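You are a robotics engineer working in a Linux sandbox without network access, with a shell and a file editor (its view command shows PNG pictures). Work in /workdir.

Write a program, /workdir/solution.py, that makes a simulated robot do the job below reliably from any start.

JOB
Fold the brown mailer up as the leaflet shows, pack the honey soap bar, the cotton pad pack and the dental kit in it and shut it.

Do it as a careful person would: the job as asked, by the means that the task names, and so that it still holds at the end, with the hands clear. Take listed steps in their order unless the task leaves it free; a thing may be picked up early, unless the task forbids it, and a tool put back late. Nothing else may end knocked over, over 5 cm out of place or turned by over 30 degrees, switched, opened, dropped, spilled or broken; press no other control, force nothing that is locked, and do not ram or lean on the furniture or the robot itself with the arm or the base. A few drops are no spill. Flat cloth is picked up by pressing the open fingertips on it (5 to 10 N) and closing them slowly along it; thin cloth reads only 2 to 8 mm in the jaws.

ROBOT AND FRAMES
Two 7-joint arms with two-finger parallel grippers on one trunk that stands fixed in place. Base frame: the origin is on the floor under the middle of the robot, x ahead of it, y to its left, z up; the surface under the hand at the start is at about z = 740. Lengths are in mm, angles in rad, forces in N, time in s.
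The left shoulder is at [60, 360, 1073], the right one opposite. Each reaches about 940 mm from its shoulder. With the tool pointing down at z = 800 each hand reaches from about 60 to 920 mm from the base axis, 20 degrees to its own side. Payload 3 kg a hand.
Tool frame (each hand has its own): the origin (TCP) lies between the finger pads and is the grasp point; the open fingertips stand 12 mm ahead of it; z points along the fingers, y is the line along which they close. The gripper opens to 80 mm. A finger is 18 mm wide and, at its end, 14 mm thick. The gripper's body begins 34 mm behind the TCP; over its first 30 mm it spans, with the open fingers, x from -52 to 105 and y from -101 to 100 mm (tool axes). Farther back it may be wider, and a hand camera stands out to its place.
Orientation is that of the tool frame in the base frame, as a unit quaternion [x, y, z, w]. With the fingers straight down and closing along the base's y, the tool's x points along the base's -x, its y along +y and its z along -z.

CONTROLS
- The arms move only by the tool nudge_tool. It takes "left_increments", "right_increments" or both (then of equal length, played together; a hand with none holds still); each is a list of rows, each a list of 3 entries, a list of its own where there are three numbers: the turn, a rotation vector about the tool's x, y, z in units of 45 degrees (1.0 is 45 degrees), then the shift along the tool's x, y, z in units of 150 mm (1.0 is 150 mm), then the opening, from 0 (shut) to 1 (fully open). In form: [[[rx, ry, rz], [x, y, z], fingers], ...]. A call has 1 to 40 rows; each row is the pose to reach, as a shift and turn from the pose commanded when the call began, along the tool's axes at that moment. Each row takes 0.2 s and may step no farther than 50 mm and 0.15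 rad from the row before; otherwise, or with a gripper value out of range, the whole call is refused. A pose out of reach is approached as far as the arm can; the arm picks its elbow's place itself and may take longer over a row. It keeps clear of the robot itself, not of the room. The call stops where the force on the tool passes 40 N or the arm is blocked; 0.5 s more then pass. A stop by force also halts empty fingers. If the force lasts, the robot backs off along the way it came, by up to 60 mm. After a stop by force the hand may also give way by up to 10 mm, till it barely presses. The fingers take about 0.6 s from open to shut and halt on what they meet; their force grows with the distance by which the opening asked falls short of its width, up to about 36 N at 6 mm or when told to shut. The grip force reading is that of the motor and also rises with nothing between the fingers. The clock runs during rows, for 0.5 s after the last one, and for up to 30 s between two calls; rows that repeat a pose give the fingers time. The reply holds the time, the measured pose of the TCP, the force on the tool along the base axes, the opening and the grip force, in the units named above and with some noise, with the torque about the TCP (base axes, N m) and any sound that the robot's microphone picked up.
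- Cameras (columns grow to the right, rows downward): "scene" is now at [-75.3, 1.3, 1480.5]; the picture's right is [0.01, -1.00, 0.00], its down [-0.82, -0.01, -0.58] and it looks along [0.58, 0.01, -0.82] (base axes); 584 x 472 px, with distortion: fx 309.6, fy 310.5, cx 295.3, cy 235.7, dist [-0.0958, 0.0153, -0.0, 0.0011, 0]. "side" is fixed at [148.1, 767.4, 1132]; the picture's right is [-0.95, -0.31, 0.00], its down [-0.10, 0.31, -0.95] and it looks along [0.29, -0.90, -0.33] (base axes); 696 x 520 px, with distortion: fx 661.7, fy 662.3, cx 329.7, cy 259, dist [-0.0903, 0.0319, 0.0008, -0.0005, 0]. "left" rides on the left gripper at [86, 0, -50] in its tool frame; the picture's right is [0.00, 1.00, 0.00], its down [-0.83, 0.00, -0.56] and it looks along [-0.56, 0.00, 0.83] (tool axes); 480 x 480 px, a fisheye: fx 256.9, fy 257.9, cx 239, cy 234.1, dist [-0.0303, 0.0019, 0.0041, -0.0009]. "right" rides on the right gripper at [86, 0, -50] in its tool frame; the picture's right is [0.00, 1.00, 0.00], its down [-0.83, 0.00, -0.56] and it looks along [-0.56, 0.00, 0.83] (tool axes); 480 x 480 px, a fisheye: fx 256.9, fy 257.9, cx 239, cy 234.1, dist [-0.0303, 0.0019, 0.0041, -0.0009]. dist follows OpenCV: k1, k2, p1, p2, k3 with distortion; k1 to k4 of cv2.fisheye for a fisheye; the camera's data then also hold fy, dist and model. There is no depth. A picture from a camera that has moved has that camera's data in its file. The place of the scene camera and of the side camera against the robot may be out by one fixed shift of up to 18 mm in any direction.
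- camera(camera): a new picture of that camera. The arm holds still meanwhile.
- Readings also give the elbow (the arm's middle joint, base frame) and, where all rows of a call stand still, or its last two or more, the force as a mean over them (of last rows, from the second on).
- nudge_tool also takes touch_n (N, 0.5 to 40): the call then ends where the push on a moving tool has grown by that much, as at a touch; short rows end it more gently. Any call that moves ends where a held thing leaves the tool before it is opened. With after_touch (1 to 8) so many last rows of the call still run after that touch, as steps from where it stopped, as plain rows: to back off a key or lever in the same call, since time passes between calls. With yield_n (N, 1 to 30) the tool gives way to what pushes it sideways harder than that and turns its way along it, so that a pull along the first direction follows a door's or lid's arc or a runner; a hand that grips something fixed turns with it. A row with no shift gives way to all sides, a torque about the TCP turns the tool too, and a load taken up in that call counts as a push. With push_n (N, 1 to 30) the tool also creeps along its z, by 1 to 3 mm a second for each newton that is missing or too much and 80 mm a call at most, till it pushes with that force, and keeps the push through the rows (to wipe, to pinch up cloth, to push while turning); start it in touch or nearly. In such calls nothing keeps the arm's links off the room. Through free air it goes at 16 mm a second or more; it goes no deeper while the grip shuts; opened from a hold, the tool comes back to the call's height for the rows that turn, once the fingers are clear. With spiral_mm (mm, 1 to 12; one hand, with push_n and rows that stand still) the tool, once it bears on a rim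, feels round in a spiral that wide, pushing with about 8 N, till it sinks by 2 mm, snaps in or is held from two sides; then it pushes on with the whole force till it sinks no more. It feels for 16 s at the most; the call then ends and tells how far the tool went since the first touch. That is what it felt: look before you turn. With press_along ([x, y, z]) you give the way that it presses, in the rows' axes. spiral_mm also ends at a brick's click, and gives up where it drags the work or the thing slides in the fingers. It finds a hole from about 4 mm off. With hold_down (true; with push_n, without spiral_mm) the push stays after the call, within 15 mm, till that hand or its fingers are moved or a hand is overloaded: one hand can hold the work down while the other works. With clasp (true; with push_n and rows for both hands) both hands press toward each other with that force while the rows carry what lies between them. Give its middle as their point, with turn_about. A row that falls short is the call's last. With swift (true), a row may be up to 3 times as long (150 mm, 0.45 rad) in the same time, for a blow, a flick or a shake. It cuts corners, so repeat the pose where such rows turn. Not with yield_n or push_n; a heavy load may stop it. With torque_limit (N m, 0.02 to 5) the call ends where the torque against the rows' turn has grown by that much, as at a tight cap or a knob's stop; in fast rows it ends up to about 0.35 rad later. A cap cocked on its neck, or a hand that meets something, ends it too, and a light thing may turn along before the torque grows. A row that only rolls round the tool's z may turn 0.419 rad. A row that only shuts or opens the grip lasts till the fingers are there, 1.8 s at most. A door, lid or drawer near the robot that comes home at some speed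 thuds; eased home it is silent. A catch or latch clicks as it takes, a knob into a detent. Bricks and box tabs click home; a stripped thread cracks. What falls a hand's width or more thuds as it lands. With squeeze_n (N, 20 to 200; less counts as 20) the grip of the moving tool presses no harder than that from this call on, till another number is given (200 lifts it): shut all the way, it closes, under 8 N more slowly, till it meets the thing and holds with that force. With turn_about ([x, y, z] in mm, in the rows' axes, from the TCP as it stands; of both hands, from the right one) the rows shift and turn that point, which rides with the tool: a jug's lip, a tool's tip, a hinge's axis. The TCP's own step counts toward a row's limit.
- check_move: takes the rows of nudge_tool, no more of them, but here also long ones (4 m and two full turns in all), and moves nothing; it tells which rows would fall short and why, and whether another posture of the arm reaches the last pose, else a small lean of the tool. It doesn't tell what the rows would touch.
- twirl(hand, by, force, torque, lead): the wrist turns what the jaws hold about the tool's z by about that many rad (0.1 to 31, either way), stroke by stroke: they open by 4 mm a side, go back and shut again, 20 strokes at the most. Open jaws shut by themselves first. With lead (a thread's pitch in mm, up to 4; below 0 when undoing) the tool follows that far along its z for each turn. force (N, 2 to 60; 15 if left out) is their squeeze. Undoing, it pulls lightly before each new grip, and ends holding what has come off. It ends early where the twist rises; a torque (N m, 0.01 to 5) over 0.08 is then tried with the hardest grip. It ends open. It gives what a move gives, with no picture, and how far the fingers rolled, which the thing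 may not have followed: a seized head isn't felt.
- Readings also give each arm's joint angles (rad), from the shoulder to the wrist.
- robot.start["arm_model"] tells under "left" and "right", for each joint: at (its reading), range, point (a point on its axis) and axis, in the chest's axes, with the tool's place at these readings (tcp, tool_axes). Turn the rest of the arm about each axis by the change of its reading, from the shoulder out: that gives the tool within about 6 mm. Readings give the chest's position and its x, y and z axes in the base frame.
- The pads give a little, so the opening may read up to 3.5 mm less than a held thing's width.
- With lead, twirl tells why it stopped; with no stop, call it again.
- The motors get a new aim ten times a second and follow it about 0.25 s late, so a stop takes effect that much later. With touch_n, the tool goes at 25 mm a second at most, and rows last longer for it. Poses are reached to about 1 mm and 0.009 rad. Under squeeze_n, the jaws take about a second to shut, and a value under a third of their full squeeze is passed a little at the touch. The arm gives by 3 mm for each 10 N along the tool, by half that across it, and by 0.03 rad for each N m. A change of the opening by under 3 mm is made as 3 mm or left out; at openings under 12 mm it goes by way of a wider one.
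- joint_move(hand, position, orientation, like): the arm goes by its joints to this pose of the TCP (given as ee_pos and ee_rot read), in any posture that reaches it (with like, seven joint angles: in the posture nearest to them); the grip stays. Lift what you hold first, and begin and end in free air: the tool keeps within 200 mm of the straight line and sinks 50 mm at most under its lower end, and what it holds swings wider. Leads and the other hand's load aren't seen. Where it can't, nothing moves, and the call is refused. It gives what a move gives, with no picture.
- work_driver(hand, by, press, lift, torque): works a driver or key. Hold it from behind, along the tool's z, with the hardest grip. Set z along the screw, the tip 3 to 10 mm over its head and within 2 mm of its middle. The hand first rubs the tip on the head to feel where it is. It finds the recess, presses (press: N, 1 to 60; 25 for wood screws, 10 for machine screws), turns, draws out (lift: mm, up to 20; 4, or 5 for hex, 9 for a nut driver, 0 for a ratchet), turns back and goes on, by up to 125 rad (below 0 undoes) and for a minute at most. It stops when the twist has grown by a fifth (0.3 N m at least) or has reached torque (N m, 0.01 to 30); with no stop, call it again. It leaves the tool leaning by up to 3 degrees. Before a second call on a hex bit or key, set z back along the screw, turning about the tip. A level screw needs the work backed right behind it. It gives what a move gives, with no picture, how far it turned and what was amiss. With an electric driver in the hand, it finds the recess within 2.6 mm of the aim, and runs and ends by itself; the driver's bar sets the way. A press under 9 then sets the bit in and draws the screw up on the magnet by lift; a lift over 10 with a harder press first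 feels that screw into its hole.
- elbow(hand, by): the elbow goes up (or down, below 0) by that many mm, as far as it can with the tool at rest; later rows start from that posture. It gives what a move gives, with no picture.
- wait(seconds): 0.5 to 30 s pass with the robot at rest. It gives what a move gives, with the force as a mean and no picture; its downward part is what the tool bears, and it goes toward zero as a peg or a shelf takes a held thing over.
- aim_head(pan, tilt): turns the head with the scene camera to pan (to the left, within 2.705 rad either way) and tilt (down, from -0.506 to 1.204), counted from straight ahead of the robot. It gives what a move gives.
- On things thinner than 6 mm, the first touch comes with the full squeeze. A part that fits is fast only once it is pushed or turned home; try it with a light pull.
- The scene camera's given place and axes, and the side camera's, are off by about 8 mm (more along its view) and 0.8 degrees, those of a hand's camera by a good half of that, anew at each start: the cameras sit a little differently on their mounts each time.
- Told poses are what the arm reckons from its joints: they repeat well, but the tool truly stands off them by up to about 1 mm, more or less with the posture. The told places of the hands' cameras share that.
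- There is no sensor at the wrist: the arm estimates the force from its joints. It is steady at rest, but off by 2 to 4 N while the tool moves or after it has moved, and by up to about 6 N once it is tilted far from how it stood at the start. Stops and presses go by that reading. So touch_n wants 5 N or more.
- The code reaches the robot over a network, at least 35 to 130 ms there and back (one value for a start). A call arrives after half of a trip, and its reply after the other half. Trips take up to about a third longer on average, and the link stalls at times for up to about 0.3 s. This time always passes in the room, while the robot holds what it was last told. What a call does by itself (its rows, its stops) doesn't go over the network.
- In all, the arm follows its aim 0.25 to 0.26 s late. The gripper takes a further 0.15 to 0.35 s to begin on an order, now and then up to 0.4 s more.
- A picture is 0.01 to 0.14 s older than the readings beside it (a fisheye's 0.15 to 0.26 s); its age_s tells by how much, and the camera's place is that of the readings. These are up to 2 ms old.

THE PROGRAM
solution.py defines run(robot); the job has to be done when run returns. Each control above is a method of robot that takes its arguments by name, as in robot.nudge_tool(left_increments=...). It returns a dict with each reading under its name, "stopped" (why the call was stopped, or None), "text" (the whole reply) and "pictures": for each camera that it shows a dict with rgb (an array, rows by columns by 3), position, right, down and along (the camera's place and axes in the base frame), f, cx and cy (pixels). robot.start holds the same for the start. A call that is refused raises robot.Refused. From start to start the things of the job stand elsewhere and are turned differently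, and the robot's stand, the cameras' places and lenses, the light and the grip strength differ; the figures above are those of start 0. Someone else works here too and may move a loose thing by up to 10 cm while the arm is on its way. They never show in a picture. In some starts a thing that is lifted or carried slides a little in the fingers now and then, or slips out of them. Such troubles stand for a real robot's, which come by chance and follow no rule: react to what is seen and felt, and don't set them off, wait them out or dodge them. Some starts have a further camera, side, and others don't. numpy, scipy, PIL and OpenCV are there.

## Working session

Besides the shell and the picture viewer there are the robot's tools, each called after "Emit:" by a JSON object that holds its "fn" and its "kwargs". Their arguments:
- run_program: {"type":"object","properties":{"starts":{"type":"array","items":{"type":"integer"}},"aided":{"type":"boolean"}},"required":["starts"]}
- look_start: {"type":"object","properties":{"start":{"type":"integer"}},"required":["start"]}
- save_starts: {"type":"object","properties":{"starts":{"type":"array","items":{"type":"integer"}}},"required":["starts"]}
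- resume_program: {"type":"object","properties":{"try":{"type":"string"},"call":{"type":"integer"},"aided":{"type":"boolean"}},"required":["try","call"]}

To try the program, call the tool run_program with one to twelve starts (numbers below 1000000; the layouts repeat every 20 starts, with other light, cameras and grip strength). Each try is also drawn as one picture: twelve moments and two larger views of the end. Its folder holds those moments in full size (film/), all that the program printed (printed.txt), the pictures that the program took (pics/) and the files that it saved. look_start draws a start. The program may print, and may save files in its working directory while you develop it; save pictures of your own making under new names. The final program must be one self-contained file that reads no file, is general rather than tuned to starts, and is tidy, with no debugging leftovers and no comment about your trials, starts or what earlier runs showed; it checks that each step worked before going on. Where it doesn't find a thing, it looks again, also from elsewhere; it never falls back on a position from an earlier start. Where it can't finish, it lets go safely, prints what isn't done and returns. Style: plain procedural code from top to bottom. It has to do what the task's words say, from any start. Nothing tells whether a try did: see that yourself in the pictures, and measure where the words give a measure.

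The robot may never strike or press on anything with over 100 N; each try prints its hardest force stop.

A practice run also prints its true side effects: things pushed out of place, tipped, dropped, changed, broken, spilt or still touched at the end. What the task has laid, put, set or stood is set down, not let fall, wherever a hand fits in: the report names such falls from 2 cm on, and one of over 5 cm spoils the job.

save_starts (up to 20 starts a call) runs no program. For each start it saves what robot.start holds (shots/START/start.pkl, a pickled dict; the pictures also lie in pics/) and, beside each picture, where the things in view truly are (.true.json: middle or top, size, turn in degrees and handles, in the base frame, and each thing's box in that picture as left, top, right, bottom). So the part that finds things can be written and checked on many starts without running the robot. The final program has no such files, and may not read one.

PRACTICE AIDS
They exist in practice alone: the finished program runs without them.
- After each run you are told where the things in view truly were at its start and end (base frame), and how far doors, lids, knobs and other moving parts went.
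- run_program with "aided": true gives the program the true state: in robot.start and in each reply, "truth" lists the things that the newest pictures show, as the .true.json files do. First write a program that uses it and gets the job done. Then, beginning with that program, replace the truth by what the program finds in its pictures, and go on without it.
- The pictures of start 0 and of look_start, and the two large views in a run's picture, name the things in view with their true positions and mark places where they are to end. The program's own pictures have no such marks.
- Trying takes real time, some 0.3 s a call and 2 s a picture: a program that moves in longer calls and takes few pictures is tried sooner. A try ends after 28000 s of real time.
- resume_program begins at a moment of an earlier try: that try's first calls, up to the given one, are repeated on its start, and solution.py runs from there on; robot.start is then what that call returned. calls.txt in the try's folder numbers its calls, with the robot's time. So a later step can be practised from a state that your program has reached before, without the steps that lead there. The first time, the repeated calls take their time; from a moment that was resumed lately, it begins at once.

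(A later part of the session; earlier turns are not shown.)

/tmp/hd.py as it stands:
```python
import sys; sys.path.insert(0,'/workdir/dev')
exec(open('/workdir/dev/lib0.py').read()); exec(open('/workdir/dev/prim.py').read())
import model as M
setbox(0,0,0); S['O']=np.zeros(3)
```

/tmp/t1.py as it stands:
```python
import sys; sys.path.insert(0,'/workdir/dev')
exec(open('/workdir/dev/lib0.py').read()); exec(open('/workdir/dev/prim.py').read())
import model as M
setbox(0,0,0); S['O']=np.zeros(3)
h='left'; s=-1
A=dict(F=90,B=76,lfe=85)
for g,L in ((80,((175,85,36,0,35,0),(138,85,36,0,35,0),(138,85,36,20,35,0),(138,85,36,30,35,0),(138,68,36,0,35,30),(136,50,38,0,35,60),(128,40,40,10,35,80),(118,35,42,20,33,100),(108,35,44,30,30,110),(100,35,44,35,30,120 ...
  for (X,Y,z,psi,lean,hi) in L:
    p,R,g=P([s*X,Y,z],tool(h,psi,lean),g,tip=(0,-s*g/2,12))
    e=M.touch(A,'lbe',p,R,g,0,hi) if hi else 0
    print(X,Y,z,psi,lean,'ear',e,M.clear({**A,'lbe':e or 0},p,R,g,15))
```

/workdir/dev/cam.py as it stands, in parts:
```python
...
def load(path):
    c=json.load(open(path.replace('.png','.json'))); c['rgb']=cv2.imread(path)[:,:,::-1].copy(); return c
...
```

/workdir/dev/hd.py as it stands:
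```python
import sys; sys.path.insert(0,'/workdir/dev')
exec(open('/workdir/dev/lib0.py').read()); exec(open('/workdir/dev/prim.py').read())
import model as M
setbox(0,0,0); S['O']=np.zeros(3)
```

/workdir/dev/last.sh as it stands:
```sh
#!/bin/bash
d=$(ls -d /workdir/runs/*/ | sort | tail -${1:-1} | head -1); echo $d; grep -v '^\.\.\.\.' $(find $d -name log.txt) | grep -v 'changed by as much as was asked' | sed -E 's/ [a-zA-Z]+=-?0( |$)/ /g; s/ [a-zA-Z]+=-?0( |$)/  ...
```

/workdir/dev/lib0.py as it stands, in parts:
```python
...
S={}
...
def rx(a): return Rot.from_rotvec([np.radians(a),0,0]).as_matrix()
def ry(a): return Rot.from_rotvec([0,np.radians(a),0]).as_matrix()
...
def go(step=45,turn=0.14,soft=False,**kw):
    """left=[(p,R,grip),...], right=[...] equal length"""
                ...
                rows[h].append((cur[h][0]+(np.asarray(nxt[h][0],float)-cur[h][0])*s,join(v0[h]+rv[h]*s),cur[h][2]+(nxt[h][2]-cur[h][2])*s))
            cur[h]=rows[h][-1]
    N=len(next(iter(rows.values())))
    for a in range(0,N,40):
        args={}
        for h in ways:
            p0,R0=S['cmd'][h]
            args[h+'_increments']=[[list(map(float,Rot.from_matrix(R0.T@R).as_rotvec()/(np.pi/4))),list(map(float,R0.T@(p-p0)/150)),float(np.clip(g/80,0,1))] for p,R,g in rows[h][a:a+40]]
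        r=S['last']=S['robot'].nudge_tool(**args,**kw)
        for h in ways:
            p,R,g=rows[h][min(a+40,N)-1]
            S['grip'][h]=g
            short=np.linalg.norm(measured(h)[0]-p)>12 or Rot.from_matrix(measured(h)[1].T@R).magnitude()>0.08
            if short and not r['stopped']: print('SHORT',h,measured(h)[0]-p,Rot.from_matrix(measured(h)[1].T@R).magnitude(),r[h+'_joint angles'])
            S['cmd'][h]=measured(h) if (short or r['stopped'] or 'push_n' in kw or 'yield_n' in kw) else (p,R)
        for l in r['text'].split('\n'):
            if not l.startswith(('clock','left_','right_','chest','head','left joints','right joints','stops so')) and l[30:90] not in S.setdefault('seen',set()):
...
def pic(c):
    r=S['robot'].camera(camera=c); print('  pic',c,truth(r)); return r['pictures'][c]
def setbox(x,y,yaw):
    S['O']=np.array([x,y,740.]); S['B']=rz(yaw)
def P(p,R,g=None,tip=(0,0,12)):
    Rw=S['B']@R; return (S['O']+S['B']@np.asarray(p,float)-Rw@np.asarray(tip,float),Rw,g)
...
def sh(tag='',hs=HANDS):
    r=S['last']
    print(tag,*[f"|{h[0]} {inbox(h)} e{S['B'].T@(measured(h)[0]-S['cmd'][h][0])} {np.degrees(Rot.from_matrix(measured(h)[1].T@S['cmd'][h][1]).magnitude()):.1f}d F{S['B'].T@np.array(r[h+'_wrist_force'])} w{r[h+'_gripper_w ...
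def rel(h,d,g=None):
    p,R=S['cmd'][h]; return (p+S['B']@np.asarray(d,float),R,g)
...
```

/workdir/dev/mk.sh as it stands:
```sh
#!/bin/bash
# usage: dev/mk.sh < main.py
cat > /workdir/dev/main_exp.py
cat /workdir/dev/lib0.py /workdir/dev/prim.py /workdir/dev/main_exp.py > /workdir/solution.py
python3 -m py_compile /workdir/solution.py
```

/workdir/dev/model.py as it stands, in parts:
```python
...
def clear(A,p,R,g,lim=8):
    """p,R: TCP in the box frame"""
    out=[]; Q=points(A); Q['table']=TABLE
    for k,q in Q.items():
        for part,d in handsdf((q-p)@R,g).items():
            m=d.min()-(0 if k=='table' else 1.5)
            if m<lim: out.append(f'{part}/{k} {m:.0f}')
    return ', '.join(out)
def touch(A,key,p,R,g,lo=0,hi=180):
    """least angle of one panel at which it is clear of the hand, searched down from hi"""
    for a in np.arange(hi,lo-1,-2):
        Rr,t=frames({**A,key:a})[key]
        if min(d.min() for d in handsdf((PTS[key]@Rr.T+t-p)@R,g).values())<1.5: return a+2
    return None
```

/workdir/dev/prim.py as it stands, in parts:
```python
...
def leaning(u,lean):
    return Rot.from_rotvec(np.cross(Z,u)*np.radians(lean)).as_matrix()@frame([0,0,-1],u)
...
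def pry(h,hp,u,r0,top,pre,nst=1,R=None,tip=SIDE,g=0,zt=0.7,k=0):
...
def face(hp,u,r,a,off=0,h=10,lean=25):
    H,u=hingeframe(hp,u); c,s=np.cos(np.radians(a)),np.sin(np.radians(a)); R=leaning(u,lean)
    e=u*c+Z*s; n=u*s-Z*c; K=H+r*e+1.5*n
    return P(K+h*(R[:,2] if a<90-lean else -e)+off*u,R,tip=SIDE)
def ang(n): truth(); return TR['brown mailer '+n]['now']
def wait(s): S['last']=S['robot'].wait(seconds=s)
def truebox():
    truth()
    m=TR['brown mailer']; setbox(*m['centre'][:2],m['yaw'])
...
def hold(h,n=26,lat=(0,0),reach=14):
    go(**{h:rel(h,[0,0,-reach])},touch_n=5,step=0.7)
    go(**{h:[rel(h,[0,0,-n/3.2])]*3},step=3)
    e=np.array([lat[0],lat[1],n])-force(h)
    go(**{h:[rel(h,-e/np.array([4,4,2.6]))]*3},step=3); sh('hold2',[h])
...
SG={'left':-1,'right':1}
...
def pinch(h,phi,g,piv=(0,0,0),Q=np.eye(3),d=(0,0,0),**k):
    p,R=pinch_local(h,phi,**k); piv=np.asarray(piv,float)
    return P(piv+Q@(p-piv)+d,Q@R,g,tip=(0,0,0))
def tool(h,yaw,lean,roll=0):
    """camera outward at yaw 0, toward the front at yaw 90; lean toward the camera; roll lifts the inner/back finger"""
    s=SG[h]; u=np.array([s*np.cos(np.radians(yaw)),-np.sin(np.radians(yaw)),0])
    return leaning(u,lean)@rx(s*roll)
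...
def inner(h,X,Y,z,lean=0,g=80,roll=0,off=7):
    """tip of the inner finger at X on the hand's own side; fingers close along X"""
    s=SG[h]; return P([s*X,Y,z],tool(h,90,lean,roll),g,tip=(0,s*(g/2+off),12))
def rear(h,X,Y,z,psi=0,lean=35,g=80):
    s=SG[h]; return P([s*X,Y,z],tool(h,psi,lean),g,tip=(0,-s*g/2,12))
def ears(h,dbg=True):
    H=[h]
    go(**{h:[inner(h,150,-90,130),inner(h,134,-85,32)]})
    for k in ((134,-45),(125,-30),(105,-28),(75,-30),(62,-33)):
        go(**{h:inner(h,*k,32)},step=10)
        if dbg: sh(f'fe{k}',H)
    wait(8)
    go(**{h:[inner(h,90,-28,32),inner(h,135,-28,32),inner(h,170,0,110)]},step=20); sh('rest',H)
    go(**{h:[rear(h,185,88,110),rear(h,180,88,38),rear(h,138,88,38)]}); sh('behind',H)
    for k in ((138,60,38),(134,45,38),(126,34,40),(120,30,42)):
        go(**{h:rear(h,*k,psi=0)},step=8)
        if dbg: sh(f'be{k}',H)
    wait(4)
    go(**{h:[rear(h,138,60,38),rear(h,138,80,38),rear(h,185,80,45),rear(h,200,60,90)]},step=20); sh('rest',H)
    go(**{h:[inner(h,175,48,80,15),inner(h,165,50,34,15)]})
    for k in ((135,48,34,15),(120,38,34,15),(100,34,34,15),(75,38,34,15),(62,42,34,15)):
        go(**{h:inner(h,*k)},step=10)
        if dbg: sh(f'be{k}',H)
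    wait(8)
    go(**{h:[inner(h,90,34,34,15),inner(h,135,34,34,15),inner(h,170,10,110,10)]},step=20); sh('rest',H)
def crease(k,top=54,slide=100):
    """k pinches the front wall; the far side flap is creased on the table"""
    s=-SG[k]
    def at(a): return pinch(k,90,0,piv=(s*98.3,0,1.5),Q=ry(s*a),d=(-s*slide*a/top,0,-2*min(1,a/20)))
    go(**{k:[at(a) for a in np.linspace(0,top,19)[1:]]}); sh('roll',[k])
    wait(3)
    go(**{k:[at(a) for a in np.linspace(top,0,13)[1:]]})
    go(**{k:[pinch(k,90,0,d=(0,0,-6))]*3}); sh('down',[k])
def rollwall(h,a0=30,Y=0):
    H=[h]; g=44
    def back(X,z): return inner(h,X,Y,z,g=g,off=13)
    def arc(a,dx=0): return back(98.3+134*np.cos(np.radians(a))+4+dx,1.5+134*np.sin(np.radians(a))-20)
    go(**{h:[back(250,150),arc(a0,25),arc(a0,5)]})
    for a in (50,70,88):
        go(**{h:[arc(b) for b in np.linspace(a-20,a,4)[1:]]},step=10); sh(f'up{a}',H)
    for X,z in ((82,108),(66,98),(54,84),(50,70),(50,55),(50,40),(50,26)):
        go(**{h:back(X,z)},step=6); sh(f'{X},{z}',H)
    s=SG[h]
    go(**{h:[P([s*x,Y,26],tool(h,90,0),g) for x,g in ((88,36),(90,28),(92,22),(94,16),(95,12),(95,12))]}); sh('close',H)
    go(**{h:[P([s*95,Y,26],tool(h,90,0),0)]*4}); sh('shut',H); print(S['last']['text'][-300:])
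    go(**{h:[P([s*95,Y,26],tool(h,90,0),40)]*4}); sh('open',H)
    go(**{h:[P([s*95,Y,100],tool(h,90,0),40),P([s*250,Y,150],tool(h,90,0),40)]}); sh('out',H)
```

Emit:
{"fn": "resume_program", "kwargs": {"try": "037_start18", "call": 63, "aided": true}}

```text
start 18: the program ran to its end; ended at 201 s after 24 calls; force stops 0; side effects: welcome box front is still touched; picture: runs/039_start18/film.png
truly, at the start (base frame, mm): brown mailer middle [505.0, -161.0, 741.0], turned -86.0 degrees; honey soap bar middle [500.0, 195.0, 753.0], turned -99.0 degrees; brown mailer inside top [509.0, -160.0, 743.0], turned -86.0 degrees; cotton pad pack middle [578.0, 167.0, 752.0], turned -106.0 degrees; dental kit middle [648.0, 143.0, 752.0], turned -112.0 degrees; brown mailer right back ear middle [603.0, -274.0, 741.0], turned to 0.0 degrees (shut 90.0, open 0.0); brown mailer right outer wall middle [515.0, -291.0, 741.0], turned to -0.0 degrees (shut 90.0, open 0.0); brown mailer right wall top middle [518.0, -327.0, 741.0], turned to 0.0 degrees (shut 90.0, open 0.0); brown mailer back wall middle [595.0, -154.0, 741.0], turned to -0.0 degrees (shut 90.0, open 0.0); brown mailer right inner wall middle [520.0, -362.0, 741.0], turned to 0.0 degrees (shut 90.0, open 0.0); brown mailer right lid wing middle [692.0, -258.0, 741.0], turned to 0.0 degrees (shut 90.0, open 0.0); brown mailer right front ear middle [426.0, -288.0, 741.0], turned to -0.0 degrees (shut 90.0, open 0.0); welcome goods tray middle [571.0, 170.0, 744.0], turned -109.0 degrees; brown mailer lid middle [683.0, -147.0, 741.0], turned to -0.0 degrees (shut 90.0, open 0.0); brown mailer front wall middle [415.0, -168.0, 741.0], turned to 0.0 degrees (shut 90.0, open 0.0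); brown mailer left back ear middle [584.0, -34.0, 741.0], turned to 0.0 degrees (shut 90.0, open 0.0)
truly, at the end (base frame, mm): brown mailer middle [507.0, -163.0, 742.0], turned -86.0 degrees; honey soap bar middle [500.0, 195.0, 753.0], turned -99.0 degrees; brown mailer inside top [511.0, -163.0, 743.0], turned -86.0 degrees; dental kit middle [648.0, 143.0, 752.0], turned -112.0 degrees; brown mailer left front ear middle [441.0, -46.0, 773.0], turned to -0.4 degrees (shut 90.0, open 0.0); brown mailer front wall middle [449.0, -167.0, 774.0], turned to 89.6 degrees (shut 90.0, open 0.0); brown mailer left outer wall middle [498.0, -32.0, 742.0], turned to 0.8 degrees (shut 90.0, open 0.0); brown mailer left wall top middle [496.0, 4.0, 743.0], turned to 1.3 degrees (shut 90.0, open 0.0); brown mailer left back ear middle [570.0, -38.0, 769.0], turned to 0.6 degrees (shut 90.0, open 0.0); brown mailer right inner wall middle [520.0, -361.0, 767.0], turned to 1.2 degrees (shut 90.0, open 0.0); brown mailer left inner wall middle [493.0, 39.0, 744.0], turned to 1.3 degrees (shut 90.0, open 0.0); brown mailer back wall middle [579.0, -158.0, 771.0], turned to 62.8 degrees (shut 90.0, open 0.0); brown mailer right wall top middle [518.0, -327.0, 757.0], turned to 1.1 degrees (shut 90.0, open 0.0); brown mailer right front ear middle [481.0, -260.0, 773.0], turned to 89.0 degrees (shut 90.0, open 0.0); brown mailer left lid wing middle [612.0, -44.0, 850.0], turned to 0.6 degrees (shut 90.0, open 0.0); brown mailer right lid wing middle [627.0, -266.0, 850.0], turned to 0.6 degrees (shut 90.0, open 0.0)
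truly, parts that move: brown mailer right back ear turns from 90 (shut) to 0 (open) degrees: 0 at the start, 0 to 87 on the way, 86.4 at the end; brown mailer right outer wall turns from 90 (shut) to 0 (open) degrees: -0 at the start, -0 to 31.1 on the way, 13.3 at the end; brown mailer right wall top turns from 90 (shut) to 0 (open) degrees: 0 at the start, 0 to 1.1 on the way, 1.1 at the end; brown mailer back wall turns from 90 (shut) to 0 (open) degrees: -0 at the start, -0 to 63.5 on the way, 62.8 at the end; brown mailer right inner wall turns from 90 (shut) to 0 (open) degrees: 0 at the start, 0 to 1.2 on the way, 1.2 at the end; brown mailer right lid wing turns from 90 (shut) to 0 (open) degrees: 0 at the start, 0 to 0.6 on the way, 0.6 at the end; brown mailer right front ear turns from 90 (shut) to 0 (open) degrees: -0 at the start, -0 to 98.9 on the way, 89 at the end; brown mailer lid turns from 90 (shut) to 0 (open) degrees: -0 at the start, -0 to 0.2 on the way, 0.1 at the end
```

```bash
cd /workdir; dev/last.sh | cut -c1-220
```

```text
/workdir/runs/039_start18/
roll |l [-68.9 -58.2 152.6] e[1.3 -0.7 -0.2] 0.6d F[1.1 3.7 0.6] w3 F=82 B=64 rfe=98 lbe=1 rbe=86 ro=31 lw=1 M[503, -122, 817] y-86 t39
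down |l [-64.1 -58.1 35.2] e[2. -0.6 5. ] 1.1d F[3.7 -0.7 10.7] w3 F=90 B=63 rfe=98 lbe=1 rbe=86 lo=1 lt=1 li=1 ro=13 lw=1 M[507, -164, 742] y-86 t0
 pic scene F=90 B=63 rfe=98 lbe=1 rbe=86 lo=1 lt=1 li=1 ro=13 lw=1 M[507, -164, 742] y-86 t0
up50 |r [223.8 0.1 84.3] e[0.3 0.1 0.2] 0.3d F[2.3 -2.4 -1.1] w44 F=90 B=63 rfe=98 lbe=1 rbe=86 lo=1 lt=1 li=1 ro=13 rt=1 ri=1 M[507, -163, 742] y-86 t0
up70 |r [183.5 0.1 107. ] e[0.3 0.1 -0.4] 0.3d F[0.4 -1.9 -0.4] w44 F=90 rfe=98 lbe=1 rbe=86 lo=1 lt=1 li=1 ro=13 rt=1 ri=1 rw=1 M[507, -163, 742] y-86 t0
up88 |r [142.8 0.1 115.2] e[0.8 0.1 -0.2] 0.3d F[1. -1.2 -0.3] w44 F=90 rfe=98 lbe=1 rbe=86 lo=1 lt=1 li=1 ro=13 rt=1 ri=1 rw=1 M[507, -163, 742] y-86 t0
82,108 |r [117.4 0.2 108.3] e[0.4 0.2 0.3] 0.3d F[1.2 -1.3 0.6] w44 F=90 rfe=98 lbe=1 rbe=86 lo=1 lt=1 li=1 ro=13 rt=1 ri=1 rw=1 M[507, -163, 742] y-86 t0
66,98 |r [101.1 0.4 98.3] e[0.1 0.5 0.3] 0.3d F[1. -1.5 -0.2] w44 F=90 B=63 rfe=98 lbe=1 rbe=86 lo=1 lt=1 ro=13 rt=1 ri=1 rw=1 M[507, -163, 742] y-86 t0
54,84 |r [89. 0.3 83.7] e[0. 0.3 -0.3] 0.3d F[0.4 -1.4 0.2] w44 F=90 B=63 rfe=98 lbe=1 rbe=86 lo=1 lt=1 ro=13 rt=1 ri=1 rw=1 M[507, -163, 742] y-86 t0
50,70 |r [85.4 0.3 70.6] e[0.4 0.3 0.6] 0.3d F[1.4 -0.7 -0.4] w44 F=90 B=63 rfe=98 lbe=1 rbe=86 lo=1 lt=1 ro=13 rt=1 ri=1 rw=1 M[507, -163, 742] y-86 t0
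50,55 |r [86.1 -0.1 54.4] e[1.1 -0.1 -0.6] 0.3d F[0.5 -0.5 -0.2] w44 F=90 B=63 rfe=98 lbe=1 rbe=86 lo=1 lt=1 ro=13 rt=1 ri=1 rw=1 M[507, -163, 742] y-86 t0
50,40 |r [85.6 -0.1 39.8] e[0.6 -0.1 -0.2] 0.3d F[-0.6 -1.7 1.1] w44 F=90 B=63 rfe=98 lbe=1 rbe=86 lo=1 lt=1 ro=13 rt=1 ri=1 rw=1 M[507, -163, 742] y-86 t0
50,26 |r [85.2 0.2 26.2] e[0.2 0.3 0.2] 0.3d F[1.1 -0.8 1.2] w44 F=90 B=63 rfe=98 lbe=1 rbe=86 lo=1 lt=1 ro=13 rt=1 ri=1 rw=1 M[507, -163, 742] y-86 t0
close |r [95.2 0.4 26.2] e[0.2 0.4 0.2] 0.3d F[0.6 -0.9 1. ] w12 F=90 B=63 rfe=93 lbe=1 rbe=86 lo=1 lt=1 ro=13 rt=1 ri=1 rw=1 M[507, -163, 742] y-86 t0
shut |r [95. 0.4 26.4] e[0.1 0.4 0.4] 0.4d F[0.1 -0.8 0.8] w3 F=90 B=63 rfe=89 lbe=1 rbe=86 lo=1 lt=1 ro=13 rt=1 ri=1 rw=1 M[507, -163, 742] y-86 t0
 angles: [0.297, 0.391, -0.061, 2.484, 0.101, 0.269, 0.079]
right_elbow: [249.1, -307.2, 1333.9]
right joints allow a turn about the tool's z of: [2.793, -4.538]
chest position: [-0.3, 0.0, 1073.0]
chest axes: [[1.0, 0.0, 0.0002], [0.0, 1.0, 0.0], [-0.0002, 0.0, 1.0]]
head pan, tilt: [-0.045, 0.866]
open |r [95. 0.3 26.5] e[0.1 0.3 0.5] 0.4d F[0.6 -0.9 0.9] w40 F=90 B=63 rfe=89 lbe=1 rbe=86 lo=1 lt=1 ro=13 rt=1 ri=1 rw=1 M[507, -163, 742] y-86 t0
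out |r [250.8 0.1 150.3] e[0.8 0.1 0.3] 0.2d F[0.3 -0.9 0.1] w40 F=90 B=63 rfe=89 lbe=1 lo=1 lt=1 li=1 rt=1 ri=1 lw=1 rw=1 M[507, -163, 742] y-86 t0
 pic scene F=90 B=63 rfe=89 lbe=1 lo=1 lt=1 li=1 rt=1 ri=1 lw=1 rw=1 M[507, -163, 742] y-86 t0
 pic right F=90 B=63 rfe=89 lbe=1 lo=1 lt=1 li=1 rt=1 ri=1 lw=1 rw=1 M[507, -163, 742] y-86 t0
```

```bash
cd /workdir
python3 - <<'E'
s=open('/workdir/dev/prim.py').read()
a=s.index('def crease'); b=s.index('def rollwall')
s=s[:a]+'''def park(h): go(**{h:P([SG[h]*330,-40,220],tool(h,60,0),50)})
def grab(h,phi=72,**k):
    go(**{h:[pinch(h,phi,56,r=115,**k),pinch(h,phi,56,**k)]})
    go(**{h:[pinch(h,phi,0,**k)]*4})
    go(**{h:[pinch(h,a,0,**k) for a in np.linspace(phi,90,4)[1:]]}); sh('grab',[h])
def letgo(h,phi=72,**k):
    go(**{h:[pinch(h,a,0,**k) for a in (90,82,phi)]})
    go(**{h:[pinch(h,phi,g,**k) for g in (20,40,56,56,56)]})
    go(**{h:pinch(h,phi,56,r=125,**k)}); sh('letgo',[h])
def crease(h,top=60,**k):
    s=SG[h]
    def at(a): return pinch(h,90,0,piv=(s*98.3,0,1.5),Q=ry(s*a),d=(0,0,-2*min(1,a/20)),**k)
    go(**{h:[at(a) for a in np.linspace(0,top,21)[1:]]}); sh('roll',[h])
    wait(5)
    go(**{h:[at(a) for a in np.linspace(top,0,13)[1:]]}); sh('down',[h])
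'''+s[b:]
s=s.replace('''    go(**{h:[back(250,150),arc(a0,25),arc(a0,5)]})
    for a in (50,70,88):''','''    go(**{h:[back(270,150),arc(a0,25),arc(a0,3)]})
    for a in (30,50,70,88):''').replace("np.linspace(a-20,a,4)[1:]]},step=10); sh(f'up","np.linspace(max(a0,a-20),a,4)[1:]]},step=10); sh(f'up")
open('/workdir/dev/prim.py','w').write(s)
E
dev/mk.sh <<'E'
def main(robot):
    setbox(507,-160,-86); L=['left']; R=['right']; S['grip']['left']=0
    S['cmd']['left']=pinch('left',90,0,d=(0,0,-6))[:2]
    letgo('left'); park('left'); truebox(); K=dict(X=60,out=-15)
    grab('right',**K); crease('right',**K); letgo('right',**K); park('right'); truebox()
    grab('left'); go(left=[pinch('left',90,0,d=(0,0,-6))]*3); pic('scene')
    truebox(); rollwall('right',20); pic('scene'); pic('right')
E
```

```text
(no output)
```

Emit:
{"fn": "resume_program", "kwargs": {"try": "037_start18", "call": 63, "aided": true}}

```text
start 18: the program ran to its end; ended at 236 s after 37 calls; force stops 0; side effects: none; picture: runs/040_start18/film.png
truly, at the start (base frame, mm): brown mailer middle [505.0, -161.0, 741.0], turned -86.0 degrees; honey soap bar middle [500.0, 195.0, 753.0], turned -99.0 degrees; brown mailer inside top [509.0, -160.0, 743.0], turned -86.0 degrees; cotton pad pack middle [578.0, 167.0, 752.0], turned -106.0 degrees; dental kit middle [648.0, 143.0, 752.0], turned -112.0 degrees; brown mailer right back ear middle [603.0, -274.0, 741.0], turned to 0.0 degrees (shut 90.0, open 0.0); brown mailer right outer wall middle [515.0, -291.0, 741.0], turned to -0.0 degrees (shut 90.0, open 0.0); brown mailer right wall top middle [518.0, -327.0, 741.0], turned to 0.0 degrees (shut 90.0, open 0.0); brown mailer back wall middle [595.0, -154.0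, 741.0], turned to -0.0 degrees (shut 90.0, open 0.0); brown mailer right inner wall middle [520.0, -362.0, 741.0], turned to 0.0 degrees (shut 90.0, open 0.0); brown mailer right lid wing middle [692.0, -258.0, 741.0], turned to 0.0 degrees (shut 90.0, open 0.0); brown mailer right front ear middle [426.0, -288.0, 741.0], turned to -0.0 degrees (shut 90.0, open 0.0); welcome goods tray middle [571.0, 170.0, 744.0], turned -109.0 degrees; brown mailer lid middle [683.0, -147.0, 741.0], turned to -0.0 degrees (shut 90.0, open 0.0); brown mailer front wall middle [415.0, -168.0, 741.0], turned to 0.0 degrees (shut 90.0, open 0.0); brown mailer left back ear middle [584.0, -34.0, 741.0], turned to 0.0 degrees (shut 90.0, open 0.0)
truly, at the end (base frame, mm): brown mailer middle [522.0, -165.0, 741.0], turned -85.0 degrees; honey soap bar middle [500.0, 195.0, 753.0], turned -99.0 degrees; brown mailer inside top [526.0, -165.0, 743.0], turned -85.0 degrees; cotton pad pack middle [578.0, 167.0, 752.0], turned -106.0 degrees; dental kit middle [648.0, 143.0, 752.0], turned -112.0 degrees; brown mailer left front ear middle [425.0, -52.0, 753.0], turned to -0.0 degrees (shut 90.0, open 0.0); brown mailer front wall middle [434.0, -173.0, 753.0], turned to 21.7 degrees (shut 90.0, open 0.0); brown mailer left outer wall middle [510.0, -35.0, 742.0], turned to 0.0 degrees (shut 90.0, open 0.0); brown mailer left wall top middle [507.0, 1.0, 742.0], turned to 0.0 degrees (shut 90.0, open 0.0); brown mailer left back ear middle [582.0, -39.0, 769.0], turned to 0.6 degrees (shut 90.0, open 0.0); brown mailer back wall middle [593.0, -159.0, 771.0], turned to 63.3 degrees (shut 90.0, open 0.0); brown mailer left inner wall middle [504.0, 36.0, 742.0], turned to 0.0 degrees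 (shut 90.0, open 0.0); brown mailer right inner wall middle [539.0, -367.0, 742.0], turned to 0.0 degrees (shut 90.0, open 0.0); brown mailer right front ear middle [453.0, -272.0, 776.0], turned to 76.4 degrees (shut 90.0, open 0.0); brown mailer right wall top middle [536.0, -331.0, 742.0], turned to 0.0 degrees (shut 90.0, open 0.0); brown mailer right lid wing middle [642.0, -266.0, 850.0], turned to 0.6 degrees (shut 90.0, open 0.0)
truly, parts that move: brown mailer right back ear turns from 90 (shut) to 0 (open) degrees: 0 at the start, 0 to 87 on the way, 86.9 at the end; brown mailer right outer wall turns from 90 (shut) to 0 (open) degrees: -0 at the start, -0 to 0.1 on the way, 0 at the end; brown mailer right wall top turns from 90 (shut) to 0 (open) degrees: 0 at the start, 0 to 0 on the way, 0 at the end; brown mailer back wall turns from 90 (shut) to 0 (open) degrees: -0 at the start, -0 to 64.1 on the way, 63.3 at the end; brown mailer right inner wall turns from 90 (shut) to 0 (open) degrees: 0 at the start, 0 to 0 on the way, 0 at the end; brown mailer right lid wing turns from 90 (shut) to 0 (open) degrees: 0 at the start, 0 to 0.6 on the way, 0.6 at the end; brown mailer right front ear turns from 90 (shut) to 0 (open) degrees: -0 at the start, -0 to 98.9 on the way, 76.4 at the end; brown mailer lid turns from 90 (shut) to 0 (open) degrees: -0 at the start, -0 to 0.2 on the way, 0.1 at the end
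```

```bash
cd /workdir; dev/last.sh | cut -c1-220
```

```text
/workdir/runs/040_start18/
letgo |l [-65.9 -93.4 109.2] e[0.1 -0.7 -0.4] 0.4d F[1.1 1.6 -2.1] w56 F=37 rfe=99 lbe=1 rbe=87 rw=1 M[515, -161, 741] y-88 t0
grab |r [63.8 -57.4 35.3] e[0.7 0.1 -0.6] 0.3d F[-0.1 -1. -0.1] w0 F=22 B=64 rfe=99 lbe=1 rbe=87 rw=1 M[535, -155, 742] y-85 t0
roll |r [110.4 -56.4 47.5] e[-0.1 1. 0.3] 0.5d F[-0. -1. 0.] w0 F=22 B=64 rfe=52 rbe=87 rw=1 M[533, -160, 741] y-82 t0
down |r [63.3 -56.8 35.9] e[0.3 0.8 0. ] 0.5d F[1.2 -1.3 0.4] w0 F=22 B=64 rfe=76 lbe=1 rbe=87 rw=1 M[533, -160, 741] y-82 t0
letgo |r [63.2 -92.2 109.2] e[0.1 0.5 -0.1] 0.6d F[0.8 -2.5 0.5] w56 F=22 B=63 rfe=76 lbe=1 rbe=87 rw=1 M[521, -165, 741] y-85 t0
grab |l [-66. -58.2 35.9] e[0.1 -0.7 -0.3] 0.8d F[1.6 -0.3 -1.8] w0 F=22 B=63 rfe=76 lbe=1 rbe=87 lw=1 M[522, -165, 741] y-85 t0
 pic scene F=22 B=63 rfe=76 lbe=1 rbe=87 lw=1 M[522, -165, 741] y-85 t0
up30 |r [253.4 -0.2 47.7] e[0.1 -0.2 -0.8] 0.1d F[0.4 -0.8 -1.8] w44 F=22 B=63 lbe=1 rbe=87 M[522, -165, 741] y-85 t0
up50 |r [223.7 -0. 83.6] e[0.3 -0. -0.5] 0.1d F[1.1 -1.6 -1.3] w44 F=22 B=63 lbe=1 rbe=87 M[522, -165, 741] y-85 t0
up70 |r [183.8 0.1 107.1] e[0.7 0.1 -0.3] 0.1d F[2.1 -1.7 0.9] w44 F=22 rfe=76 lbe=1 rbe=87 rw=1 M[522, -165, 741] y-85 t0
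up88 |r [142.4 0.6 115. ] e[0.4 0.6 -0.4] 0.1d F[1.3 -1.4 0.4] w44 F=22 rfe=76 lbe=1 rbe=87 rw=1 M[522, -165, 741] y-85 t0
82,108 |r [117.2 0.6 107.9] e[0.2 0.6 -0.1] 0.1d F[1.5 -2.2 0.3] w44 F=22 rfe=76 lbe=1 rbe=87 rw=1 M[522, -165, 741] y-85 t0
66,98 |r [101. 0.6 97.9] e[0. 0.6 -0.1] 0.1d F[1.6 -1.3 1.1] w44 F=22 B=63 rfe=76 lbe=1 rbe=87 rw=1 M[522, -165, 741] y-85 t0
54,84 |r [89.3 0.3 83.4] e[0.4 0.3 -0.6] 0.1d F[2. -0.2 1.2] w44 F=22 B=63 rfe=76 lbe=1 rbe=87 rw=1 M[522, -165, 741] y-85 t0
50,70 |r [85.5 0.4 70.2] e[0.6 0.4 0.2] 0.1d F[1.1 -0.5 1. ] w44 F=22 B=63 rfe=76 lbe=1 rbe=87 rw=1 M[522, -165, 741] y-85 t0
50,55 |r [85.2 0.3 54.7] e[0.2 0.3 -0.3] 0.1d F[0.2 0.1 0.7] w44 F=22 B=63 rfe=76 rbe=87 rw=1 M[522, -165, 741] y-85 t0
50,40 |r [85.7 0.2 39.9] e[0.7 0.2 -0.1] 0.1d F[0.6 -1.5 0.9] w44 F=22 B=63 rfe=76 rbe=87 rw=1 M[522, -165, 741] y-85 t0
50,26 |r [85.2 0.5 25.5] e[0.3 0.5 -0.5] 0.2d F[1.3 -1.6 1.4] w44 F=22 B=63 rfe=76 rbe=87 rw=1 M[522, -165, 741] y-85 t0
close |r [96. 0.4 25.7] e[1. 0.4 -0.3] 0.1d F[-0.4 -0.4 -1. ] w12 F=22 B=63 rfe=76 rbe=87 rw=1 M[522, -165, 741] y-85 t0
shut |r [96. 0.4 25.7] e[1. 0.4 -0.3] 0.1d F[-0.3 -0.3 -1. ] w0 F=22 B=63 rfe=76 rbe=87 rw=1 M[522, -165, 741] y-85 t0
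_joint angles: [0.819, 0.497, -0.511, 2.391, 0.674, 0.386, -0.363]
right_elbow: [236.0, -230.9, 1315.9]
right joints allow a turn about the tool's z of: [2.793, -4.538]
chest position: [-0.1, 0.0, 1073.0]
chest axes: [[1.0, 0.0, 0.0], [0.0, 1.0, 0.0], [0.0, 0.0, 1.0]]
head pan, tilt: [-0.045, 0.866]
open |r [96. 0.4 25.7] e[1. 0.4 -0.3] 0.1d F[-0.5 -0.3 -1. ] w40 F=22 B=63 rfe=76 rbe=87 rw=1 M[522, -165, 741] y-85 t0
out |r [250.1 0.2 149.7] e[0.2 0.2 -0.3] 0.1d F[0.9 0.5 -0.5] w40 F=22 B=63 rfe=76 lbe=1 rw=1 M[522, -165, 741] y-85 t0
 pic scene F=22 B=63 rfe=76 lbe=1 rw=1 M[522, -165, 741] y-85 t0
 pic right F=22 B=63 rfe=76 lbe=1 rw=1 M[522, -165, 741] y-85 t0
```

```bash
cd /workdir
cat dev/hd.py - > /tmp/t1.py <<'E'
h='right'; s=1
for B in (88,76):
  A=dict(F=90,B=B,rfe=97); dy=38*(1/np.tan(np.radians(B))-0.25)
  for (X,Y,z,hi) in ((138,88,38,0),(138,60,38,40),(134,45,38,60),(126,34,40,80),(120,30,42,90)):
    p,R,g=rear(h,X,Y+dy,z); e=M.touch(A,'rbe',p,R,g,0,hi) if hi else 0
    print(B,X,Y,z,'ear',e,M.clear({**A,'rbe':e or 0},p,R,g,10))
  for (X,Y,z,lean,hi) in ((165,48,36,20,0),(150,46,36,20,70),(135,44,36,20,90),(120,38,36,20,100),(100,34,36,20,130),(75,35,36,20,170),(62,38,36,20,176)):
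    p,R,g=inner(h,X,Y+dy,z,lean); e=M.touch(A,'rbe',p,R,g,30,hi) if hi else 0
    print(B,X,Y,z,'ear',e,M.clear({**A,'rbe':e or 35},p,R,g,10))
for ph in (110,114,118):
  for r in (46,52):
    p,R,g=pinch('left',ph,3,r=r); print(ph,r,[B for B in range(90,30,-4) if '-' not in M.clear(dict(F=ph,B=B),p,R,4.,-0.5).replace('f-','')][:1], M.clear(dict(F=ph,B=50),p,R,4.,6))
E
python3 /tmp/t1.py
```

```text
88 138 88 38 ear 0 bbox/rw 4
88 138 60 38 ear 14 f-/rbe 0
88 134 45 38 ear 38 f-/rbe 1
88 126 34 40 ear 56 f-/rbe 0, body/rw 3
88 120 30 42 ear 68 f-/rbe 1, body/rw -3
88 165 48 36 ear 0 
88 150 46 36 ear None f+/rbe 2
88 135 44 36 ear 54 f+/rbe 1
88 120 38 36 ear 74 f+/rbe 1, bbox/rw 10
88 100 34 36 ear 104 f+/rbe 1, bbox/rw 6
88 75 35 36 ear 140 f+/rbe 0, bbox/rw 5
88 62 38 36 ear 154 cam/F 4, bbox/L 6, cam/rfe 4, f+/rbe 0, bbox/rw 2
76 138 88 38 ear 0 
76 138 60 38 ear 16 f-/rbe 0
76 134 45 38 ear 38 f-/rbe 1
76 126 34 40 ear 56 f-/rbe 0, body/rw 2
76 120 30 42 ear 68 f-/rbe 1, body/rw -4
76 165 48 36 ear 0 
76 150 46 36 ear 32 f+/rbe 1
76 135 44 36 ear 60 f+/rbe 1
76 120 38 36 ear 78 f+/rbe 0
76 100 34 36 ear 104 f+/rbe 1
76 75 35 36 ear 140 f+/rbe 0
76 62 38 36 ear 154 cam/F 1, cam/rfe 1, f+/rbe 0
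110 46 [70] f+/F 0, f-/F 0
110 52 [70] f+/F 0, f-/F 0
114 46 [66] f+/F 1, f-/F 0
114 52 [66] f+/F 1, f-/F 0
118 46 [58] f+/F 0, f-/F 0, body/B 3, body/lbe 3
118 52 [58] f+/F 0, f-/F 0, body/B 4, body/lbe 4
```

```bash
cd /workdir && python3 - <<'E'
s=open('/workdir/dev/prim.py').read()
a=s.index('def ears'); b=s.index('def park')
s=s[:a]+'''def ears(h,B=85):
    H=[h]; dy=38*(1/np.tan(np.radians(B))-0.25)
    go(**{h:[inner(h,150,-90,130),inner(h,134,-85,32)]})
    go(**{h:[inner(h,*k,32) for k in ((134,-45),(125,-30),(105,-28),(75,-30),(64,-32))]},step=10); sh('fe',H)
    wait(5)
    go(**{h:[inner(h,90,-28,32),inner(h,135,-28,32),inner(h,170,0,110)]},step=20)
    go(**{h:[rear(h,185,84+dy,110),rear(h,180,84+dy,38),rear(h,139,84+dy,38)]}); sh('behind',H)
    go(**{h:[rear(h,X,Y+dy,z) for X,Y,z in ((139,60,38),(135,45,38),(127,33,40))]},step=8); sh('be1',H)
    wait(5)
    go(**{h:[rear(h,139,55+dy,38),rear(h,150,65+dy,38),rear(h,185,65+dy,45),rear(h,200,60,90)]},step=20)
    go(**{h:[inner(h,175,48+dy,80,20),inner(h,165,48+dy,36,20)]}); sh('rest',H)
    go(**{h:[inner(h,X,Y+dy,36,20) for X,Y in ((145,47),(135,44),(120,38),(100,34),(75,36),(62,40))]},step=10); sh('be2',H)
    wait(10)
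    go(**{h:[inner(h,90,32+dy,36,20),inner(h,135,32+dy,36,20),inner(h,170,10,110,10)]},step=20); sh('rest',H)
def frontwall():
    F=-YV
    go(right=[P([0,27,150],leaning(-F,30),70),P([0,27,14],leaning(-F,30),70)],left=[P([-150,-145,200],leaning(F,0),0),P([-60,-145,60],leaning(F,0),0)])
    go(left=P([2,-140,15],leaning(F,0),0))
    hold('right',18,(0,3))
    pry('left',(2,-57.5),F,65,56,4.5)
    f=lambda *a,**k: face((0,-57.5),F,65,*a,**k)
    go(left=[rel('left',[0,-30,0]),f(22,10)])
    go(left=[f(a) for a in range(22,123,5)]); sh('over',['left']); wait(12)
    go(left=[f(a) for a in range(120,55,-10)]+[f(55,15),P([-150,-130,170],leaning(F,10))]); sh('rest',['left'])
    go(right=[P([0,40,100],leaning(YV,28)),P([80,110,80],leaning(YV,28),0)])
def backwall(top=148):
    L=['left']; RH=ry(14)@leaning(YV,26); go(right=[P([65,108,40],RH,0),P([65,108,16],RH,0)])
    hold('right',20)
    def flip(t,c=0):
        slid=115*(np.cos(np.radians(108))-np.cos(np.radians(t))) if t>108 else 0
        return pinch('left',max(90,t-35)-t,0,piv=(0,57.5,1.5),Q=rx(-t),d=(0,-slid,-c))
    go(left=[flip(a,np.clip((a-60)/15,0,2)) for a in range(3,109,3)]); sh('108',L)
    go(right=[rel('right',[0,5,12]),rel('right',[20,25,30]),P([290,150,80],leaning(YV,20))])
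    go(left=[flip(a,2) for a in np.linspace(108,top,14)[1:]]); sh('top',L)
    wait(15)
    go(left=[flip(a,-2 if 70<a<110 else 0) for a in np.linspace(top,0,31)[1:]]); sh('back',L)
    go(left=[pinch('left',a,0,r=50 if 0 else 46) for a in np.linspace(90,118,9)[1:]]); sh('F118',L)
    wait(12)
    go(left=[pinch('left',a,0) for a in np.linspace(118,90,6)[1:]]); sh('F90',L)
def down(h): go(**{h:[pinch(h,90,0,d=(0,0,-6))]*3})
'''+s[b:]
open('/workdir/dev/prim.py','w').write(s)
E
dev/mk.sh <<'E'
def main(robot):
    truebox(); frontwall(); truebox()
    grab('left',66); backwall(); park('right'); down('left'); pic('scene'); truebox()
    ears('right',ang('back wall')); park('right'); letgo('left'); park('left'); pic('scene'); truebox()
    grab('right',68); down('right'); truebox()
    ears('left',ang('back wall')); park('left'); letgo('right'); park('right'); pic('scene'); truebox(); print('MARK')
    K=dict(X=60,out=-15)
    grab('right',68,**K); crease('right',**K); letgo('right',**K); park('right'); pic('scene'); truebox()
    grab('left',68); down('left')
    truebox(); rollwall('right',20); pic('scene'); pic('right')
E
```

```text
(no output)
```

Emit:
{"fn": "run_program", "kwargs": {"starts": [18], "aided": true}}

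```text
start 18: the program ran to its end; ended at 71 s after 23 calls; force stops 0; side effects: welcome box front is still touched; welcome box back is still touched; picture: runs/041_start18/film.png
truly, at the start (base frame, mm): brown mailer middle [505.0, -161.0, 741.0], turned -86.0 degrees; honey soap bar middle [500.0, 195.0, 753.0], turned -99.0 degrees; brown mailer inside top [509.0, -160.0, 743.0], turned -86.0 degrees; cotton pad pack middle [578.0, 167.0, 752.0], turned -106.0 degrees; dental kit middle [648.0, 143.0, 752.0], turned -112.0 degrees; brown mailer right back ear middle [603.0, -274.0, 741.0], turned to 0.0 degrees (shut 90.0, open 0.0); brown mailer right outer wall middle [515.0, -291.0, 741.0], turned to -0.0 degrees (shut 90.0, open 0.0); brown mailer right wall top middle [518.0, -327.0, 741.0], turned to 0.0 degrees (shut 90.0, open 0.0); brown mailer back wall middle [595.0, -154.0, 741.0], turned to -0.0 degrees (shut 90.0, open 0.0); brown mailer right inner wall middle [520.0, -362.0, 741.0], turned to 0.0 degrees (shut 90.0, open 0.0); brown mailer right lid wing middle [692.0, -258.0, 741.0], turned to 0.0 degrees (shut 90.0, open 0.0); brown mailer right front ear middle [426.0, -288.0, 741.0], turned to -0.0 degrees (shut 90.0, open 0.0); welcome goods tray middle [571.0, 170.0, 744.0], turned -109.0 degrees; brown mailer lid middle [683.0, -147.0, 741.0], turned to -0.0 degrees (shut 90.0, open 0.0); brown mailer front wall middle [415.0, -168.0, 741.0], turned to 0.0 degrees (shut 90.0, open 0.0); brown mailer left back ear middle [584.0, -34.0, 741.0], turned to 0.0 degrees (shut 90.0, open 0.0)
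truly, at the end (base frame, mm): brown mailer middle [508.0, -160.0, 758.0], turned -85.0 degrees; honey soap bar middle [500.0, 195.0, 753.0], turned -99.0 degrees; brown mailer inside top [512.0, -159.0, 759.0], turned -85.0 degrees; cotton pad pack middle [578.0, 167.0, 752.0], turned -106.0 degrees; dental kit middle [648.0, 143.0, 752.0], turned -112.0 degrees; brown mailer left front ear middle [440.0, -45.0, 802.0], turned to 0.0 degrees (shut 90.0, open 0.0); brown mailer right back ear middle [606.0, -272.0, 744.0], turned to 0.1 degrees (shut 90.0, open 0.0); brown mailer front wall middle [451.0, -165.0, 803.0], turned to 76.7 degrees (shut 90.0, open 0.0); brown mailer back wall middle [596.0, -152.0, 744.0], turned to 7.8 degrees (shut 90.0, open 0.0); brown mailer right lid wing middle [695.0, -254.0, 742.0], turned to 0.2 degrees (shut 90.0, open 0.0); brown mailer lid middle [684.0, -144.0, 741.0], turned to 4.3 degrees (shut 90.0, open 0.0); brown mailer left outer wall middle [496.0, -29.0, 759.0], turned to 0.4 degrees (shut 90.0, open 0.0); brown mailer left wall top middle [493.0, 7.0, 759.0], turned to -0.0 degrees (shut 90.0, open 0.0); brown mailer right outer wall middle [520.0, -290.0, 759.0], turned to 0.3 degrees (shut 90.0, open 0.0); brown mailer right wall top middle [523.0, -326.0, 759.0], turned to -0.0 degrees (shut 90.0, open 0.0); brown mailer left inner wall middle [490.0, 42.0, 759.0], turned to -0.0 degrees (shut 90.0, open 0.0)
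truly, parts that move: brown mailer right back ear turns from 90 (shut) to 0 (open) degrees: 0 at the start, 0 to 0.1 on the way, 0.1 at the end; brown mailer right outer wall turns from 90 (shut) to 0 (open) degrees: -0 at the start, -0 to 0.6 on the way, 0.3 at the end; brown mailer right wall top turns from 90 (shut) to 0 (open) degrees: 0 at the start, 0 to 0 on the way, -0 at the end; brown mailer back wall turns from 90 (shut) to 0 (open) degrees: -0 at the start, -0 to 7.8 on the way, 7.8 at the end; brown mailer right inner wall turns from 90 (shut) to 0 (open) degrees: 0 at the start, 0 to 0 on the way, -0 at the end; brown mailer right lid wing turns from 90 (shut) to 0 (open) degrees: 0 at the start, 0 to 0.2 on the way, 0.2 at the end; brown mailer right front ear turns from 90 (shut) to 0 (open) degrees: -0 at the start, -0 to -0 on the way, 0 at the end; brown mailer lid turns from 90 (shut) to 0 (open) degrees: -0 at the start, -0 to 4.3 on the way, 4.3 at the end
```

```bash
cd /workdir; dev/last.sh | cut -c1-200
```

```text
/workdir/runs/041_start18/
hold2 |r [-0.1 26.6 7.1] e[-0.6 1.8 6.8] 0.3d F[1. -2.4 17.6] w71 lo=0 M[505, -161, 741] y-86 t0
pre |l [1.3 -130.4 2. ] e[-0.7 -3.3 1.3] 0.3d F[0.5 -4.3 1. ] w0 lo=0 M[505, -161, 741] y-86 t0
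lift |l [1.7 -129.3 12.7] e[-0.2 -3.5 -0.9] 0.4d F[0.8 -3. -2.5] w0 F=9 lt=0 M[506, -161, 742] y-85 t0
pry |l [1.4 -105. 52.2] e[-0.5 -4. 1. ] 0.5d F[-2.2 -5.6 1.6] w0 F=51 lt=-0 ro=1 M[507, -161, 741] y-85 t0
over |l [0.5 -39.4 48.5] e[0.5 -1.6 3.4] 0.3d F[1.4 -0.1 3.8] w0 F=117 lt=-0 ro=1 M[507, -161, 741] y-85 t0
rest |l [-150.4 -130.7 171.7] e[-0.3 -0.8 1.7] 0.4d F[1.2 2.5 -1.1] w0 F=69 lt=-0 ro=1 M[507, -161, 741] y-85 t0
grab |l [-66.5 -58. 38.2] e[-0.5 -0.6 2. ] 0.4d F[0.8 0.1 0.7] w3 F=90 li=-0 M[506, -160, 742] y-85 t0
hold2 |r [65.4 107.7 7.1] e[-0.3 0.8 6.8] 0.4d F[0.4 -3.7 17.4] w0 F=89 ro=0 M[506, -160, 742] y-85 t0
SHORT left [-147.7 -11.9 -76.7] 0.017735901663092645 [0.75, 0.798, -0.012, 1.538, -2.714, -0.574, 2.066]
NOTE left hand out of reach, approached as far as the arm can: row 6 (row 6: joint 6, 7 at its end (1 is at the shoulder); short by 7.0 mm and 0.017 rad)
Traceback (most recent call last):
 File "solution.py", line 95, in run
 try: main(robot)
 ~~~~^^^^^^^
 File "solution.py", line 241, in main
 grab('left',66); backwall(); park('right'); down('left'); pic('scene'); truebox()
 ~~~~~~~~^^
 File "solution.py", line 201, in backwall
 go(left=[flip(a,np.clip((a-60)/15,0,2)) for a in range(3,109,3)]); sh('108',L)
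 ~~^^^^^^^^^^^^^^^^^^^^^^^^^^^^^^^^^^^^^^^^^^^^^^^^^^^^^^^^^^^^^^^
 File "solution.py", line 67, in go
 if short and not soft and 'push_n' not in kw: raise Stop('short')
 ^^^^^^^^^^^^^^^^^^^
<run_path>.Stop: short

end |l [-66.9 -54.9 66.9] e[0. 0. 0.] 0.0d F[3.5 1. -3.7] w3 |r [65.3 107.9 7.6] e[-0.3 1. 7.3] 0.4d F[0.5 -5.2 20.6] w0 F=77 B=8 L=4 rw=0 M[508, -160, 758] y-85 t12
```

```bash
cd /workdir; cat runs/041_start18/calls.txt | tr '\n' ';' | sed 's/nudge_tool/n/g'; ls runs/041_start18/ runs/041_start18/pics; python3 -c "
import pickle
d=pickle.load(open('shots/18/start.pkl','rb')); print(d.keys()); print(d['text'][:1500])"
```

```text
1 7.4 s n;2 9.0 s n;3 12.2 s n;4 13.5 s n;5 14.7 s n;6 15.5 s n;7 16.6 s n;8 19.0 s n;9 21.4 s n;10 25.6 s n;11 27.7 s n;12 32.5 s n;13 45.1 s wait;14 48.9 s n;15 51.2 s n;16 55.8 s n;17 58.4 s n;18 60.7 s n;19 62.7 s n;20 66.0 s n;21 67.5 s n;22 68.9 s n;23 70.7 s n;runs/041_start18/:
calls.txt
film
film.png
log.txt
pics
printed.txt
solution.py

runs/041_start18/pics:
000_left.json
000_left.png
000_right.json
000_right.png
000_scene.json
000_scene.png
000_side.json
000_side.png
dict_keys(['stopped', 'text', 'clock', 'left_ee_pos', 'left_ee_rot', 'left_wrist_force', 'left_torque', 'left_gripper_width', 'left_grip_force', 'left_joint angles', 'left_elbow', 'right_ee_pos', 'right_ee_rot', 'right_wrist_force', 'right_torque', 'right_gripper_width', 'right_grip_force', 'right_joint angles', 'right_elbow', 'chest position', 'chest axes', 'head pan, tilt', 'pictures', 'arm_model'])
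clock: 0.0
left_ee_pos: [571.7, 191.4, 1019.2]
left_ee_rot: [0.0, 1.0, 0.001, 0.001]
left_wrist_force: [0.0, -0.1, -0.1]
left_torque: [0.0, -0.01, 0.01]
left_gripper_width: 80.1
left_grip_force: 0.0
left_joint angles: [0.222, 0.03, 0.096, 2.173, -0.005, 0.939, 0.321]
left_elbow: [147.0, 331.9, 1385.9]
right_ee_pos: [563.0, -259.7, 973.4]
right_ee_rot: [0.0, 1.0, 0.0, 0.0]
right_wrist_force: [0.0, 0.0, -0.1]
right_torque: [-0.01, -0.01, 0.0]
right_gripper_width: 80.1
right_grip_force: 0.0
right_joint angles: [0.106, 0.026, 0.091, 2.309, -0.003, 0.806, 0.199]
right_elbow: [149.0, -343.1, 1387.1]
chest position: [-0.1, 0.0, 1073.0]
chest axes: [[1.0, 0.0, 0.0], [0.0, 1.0, 0.0], [0.0, 0.0, 1.0]]
head pan, tilt: [-0.045, 0.866]
```

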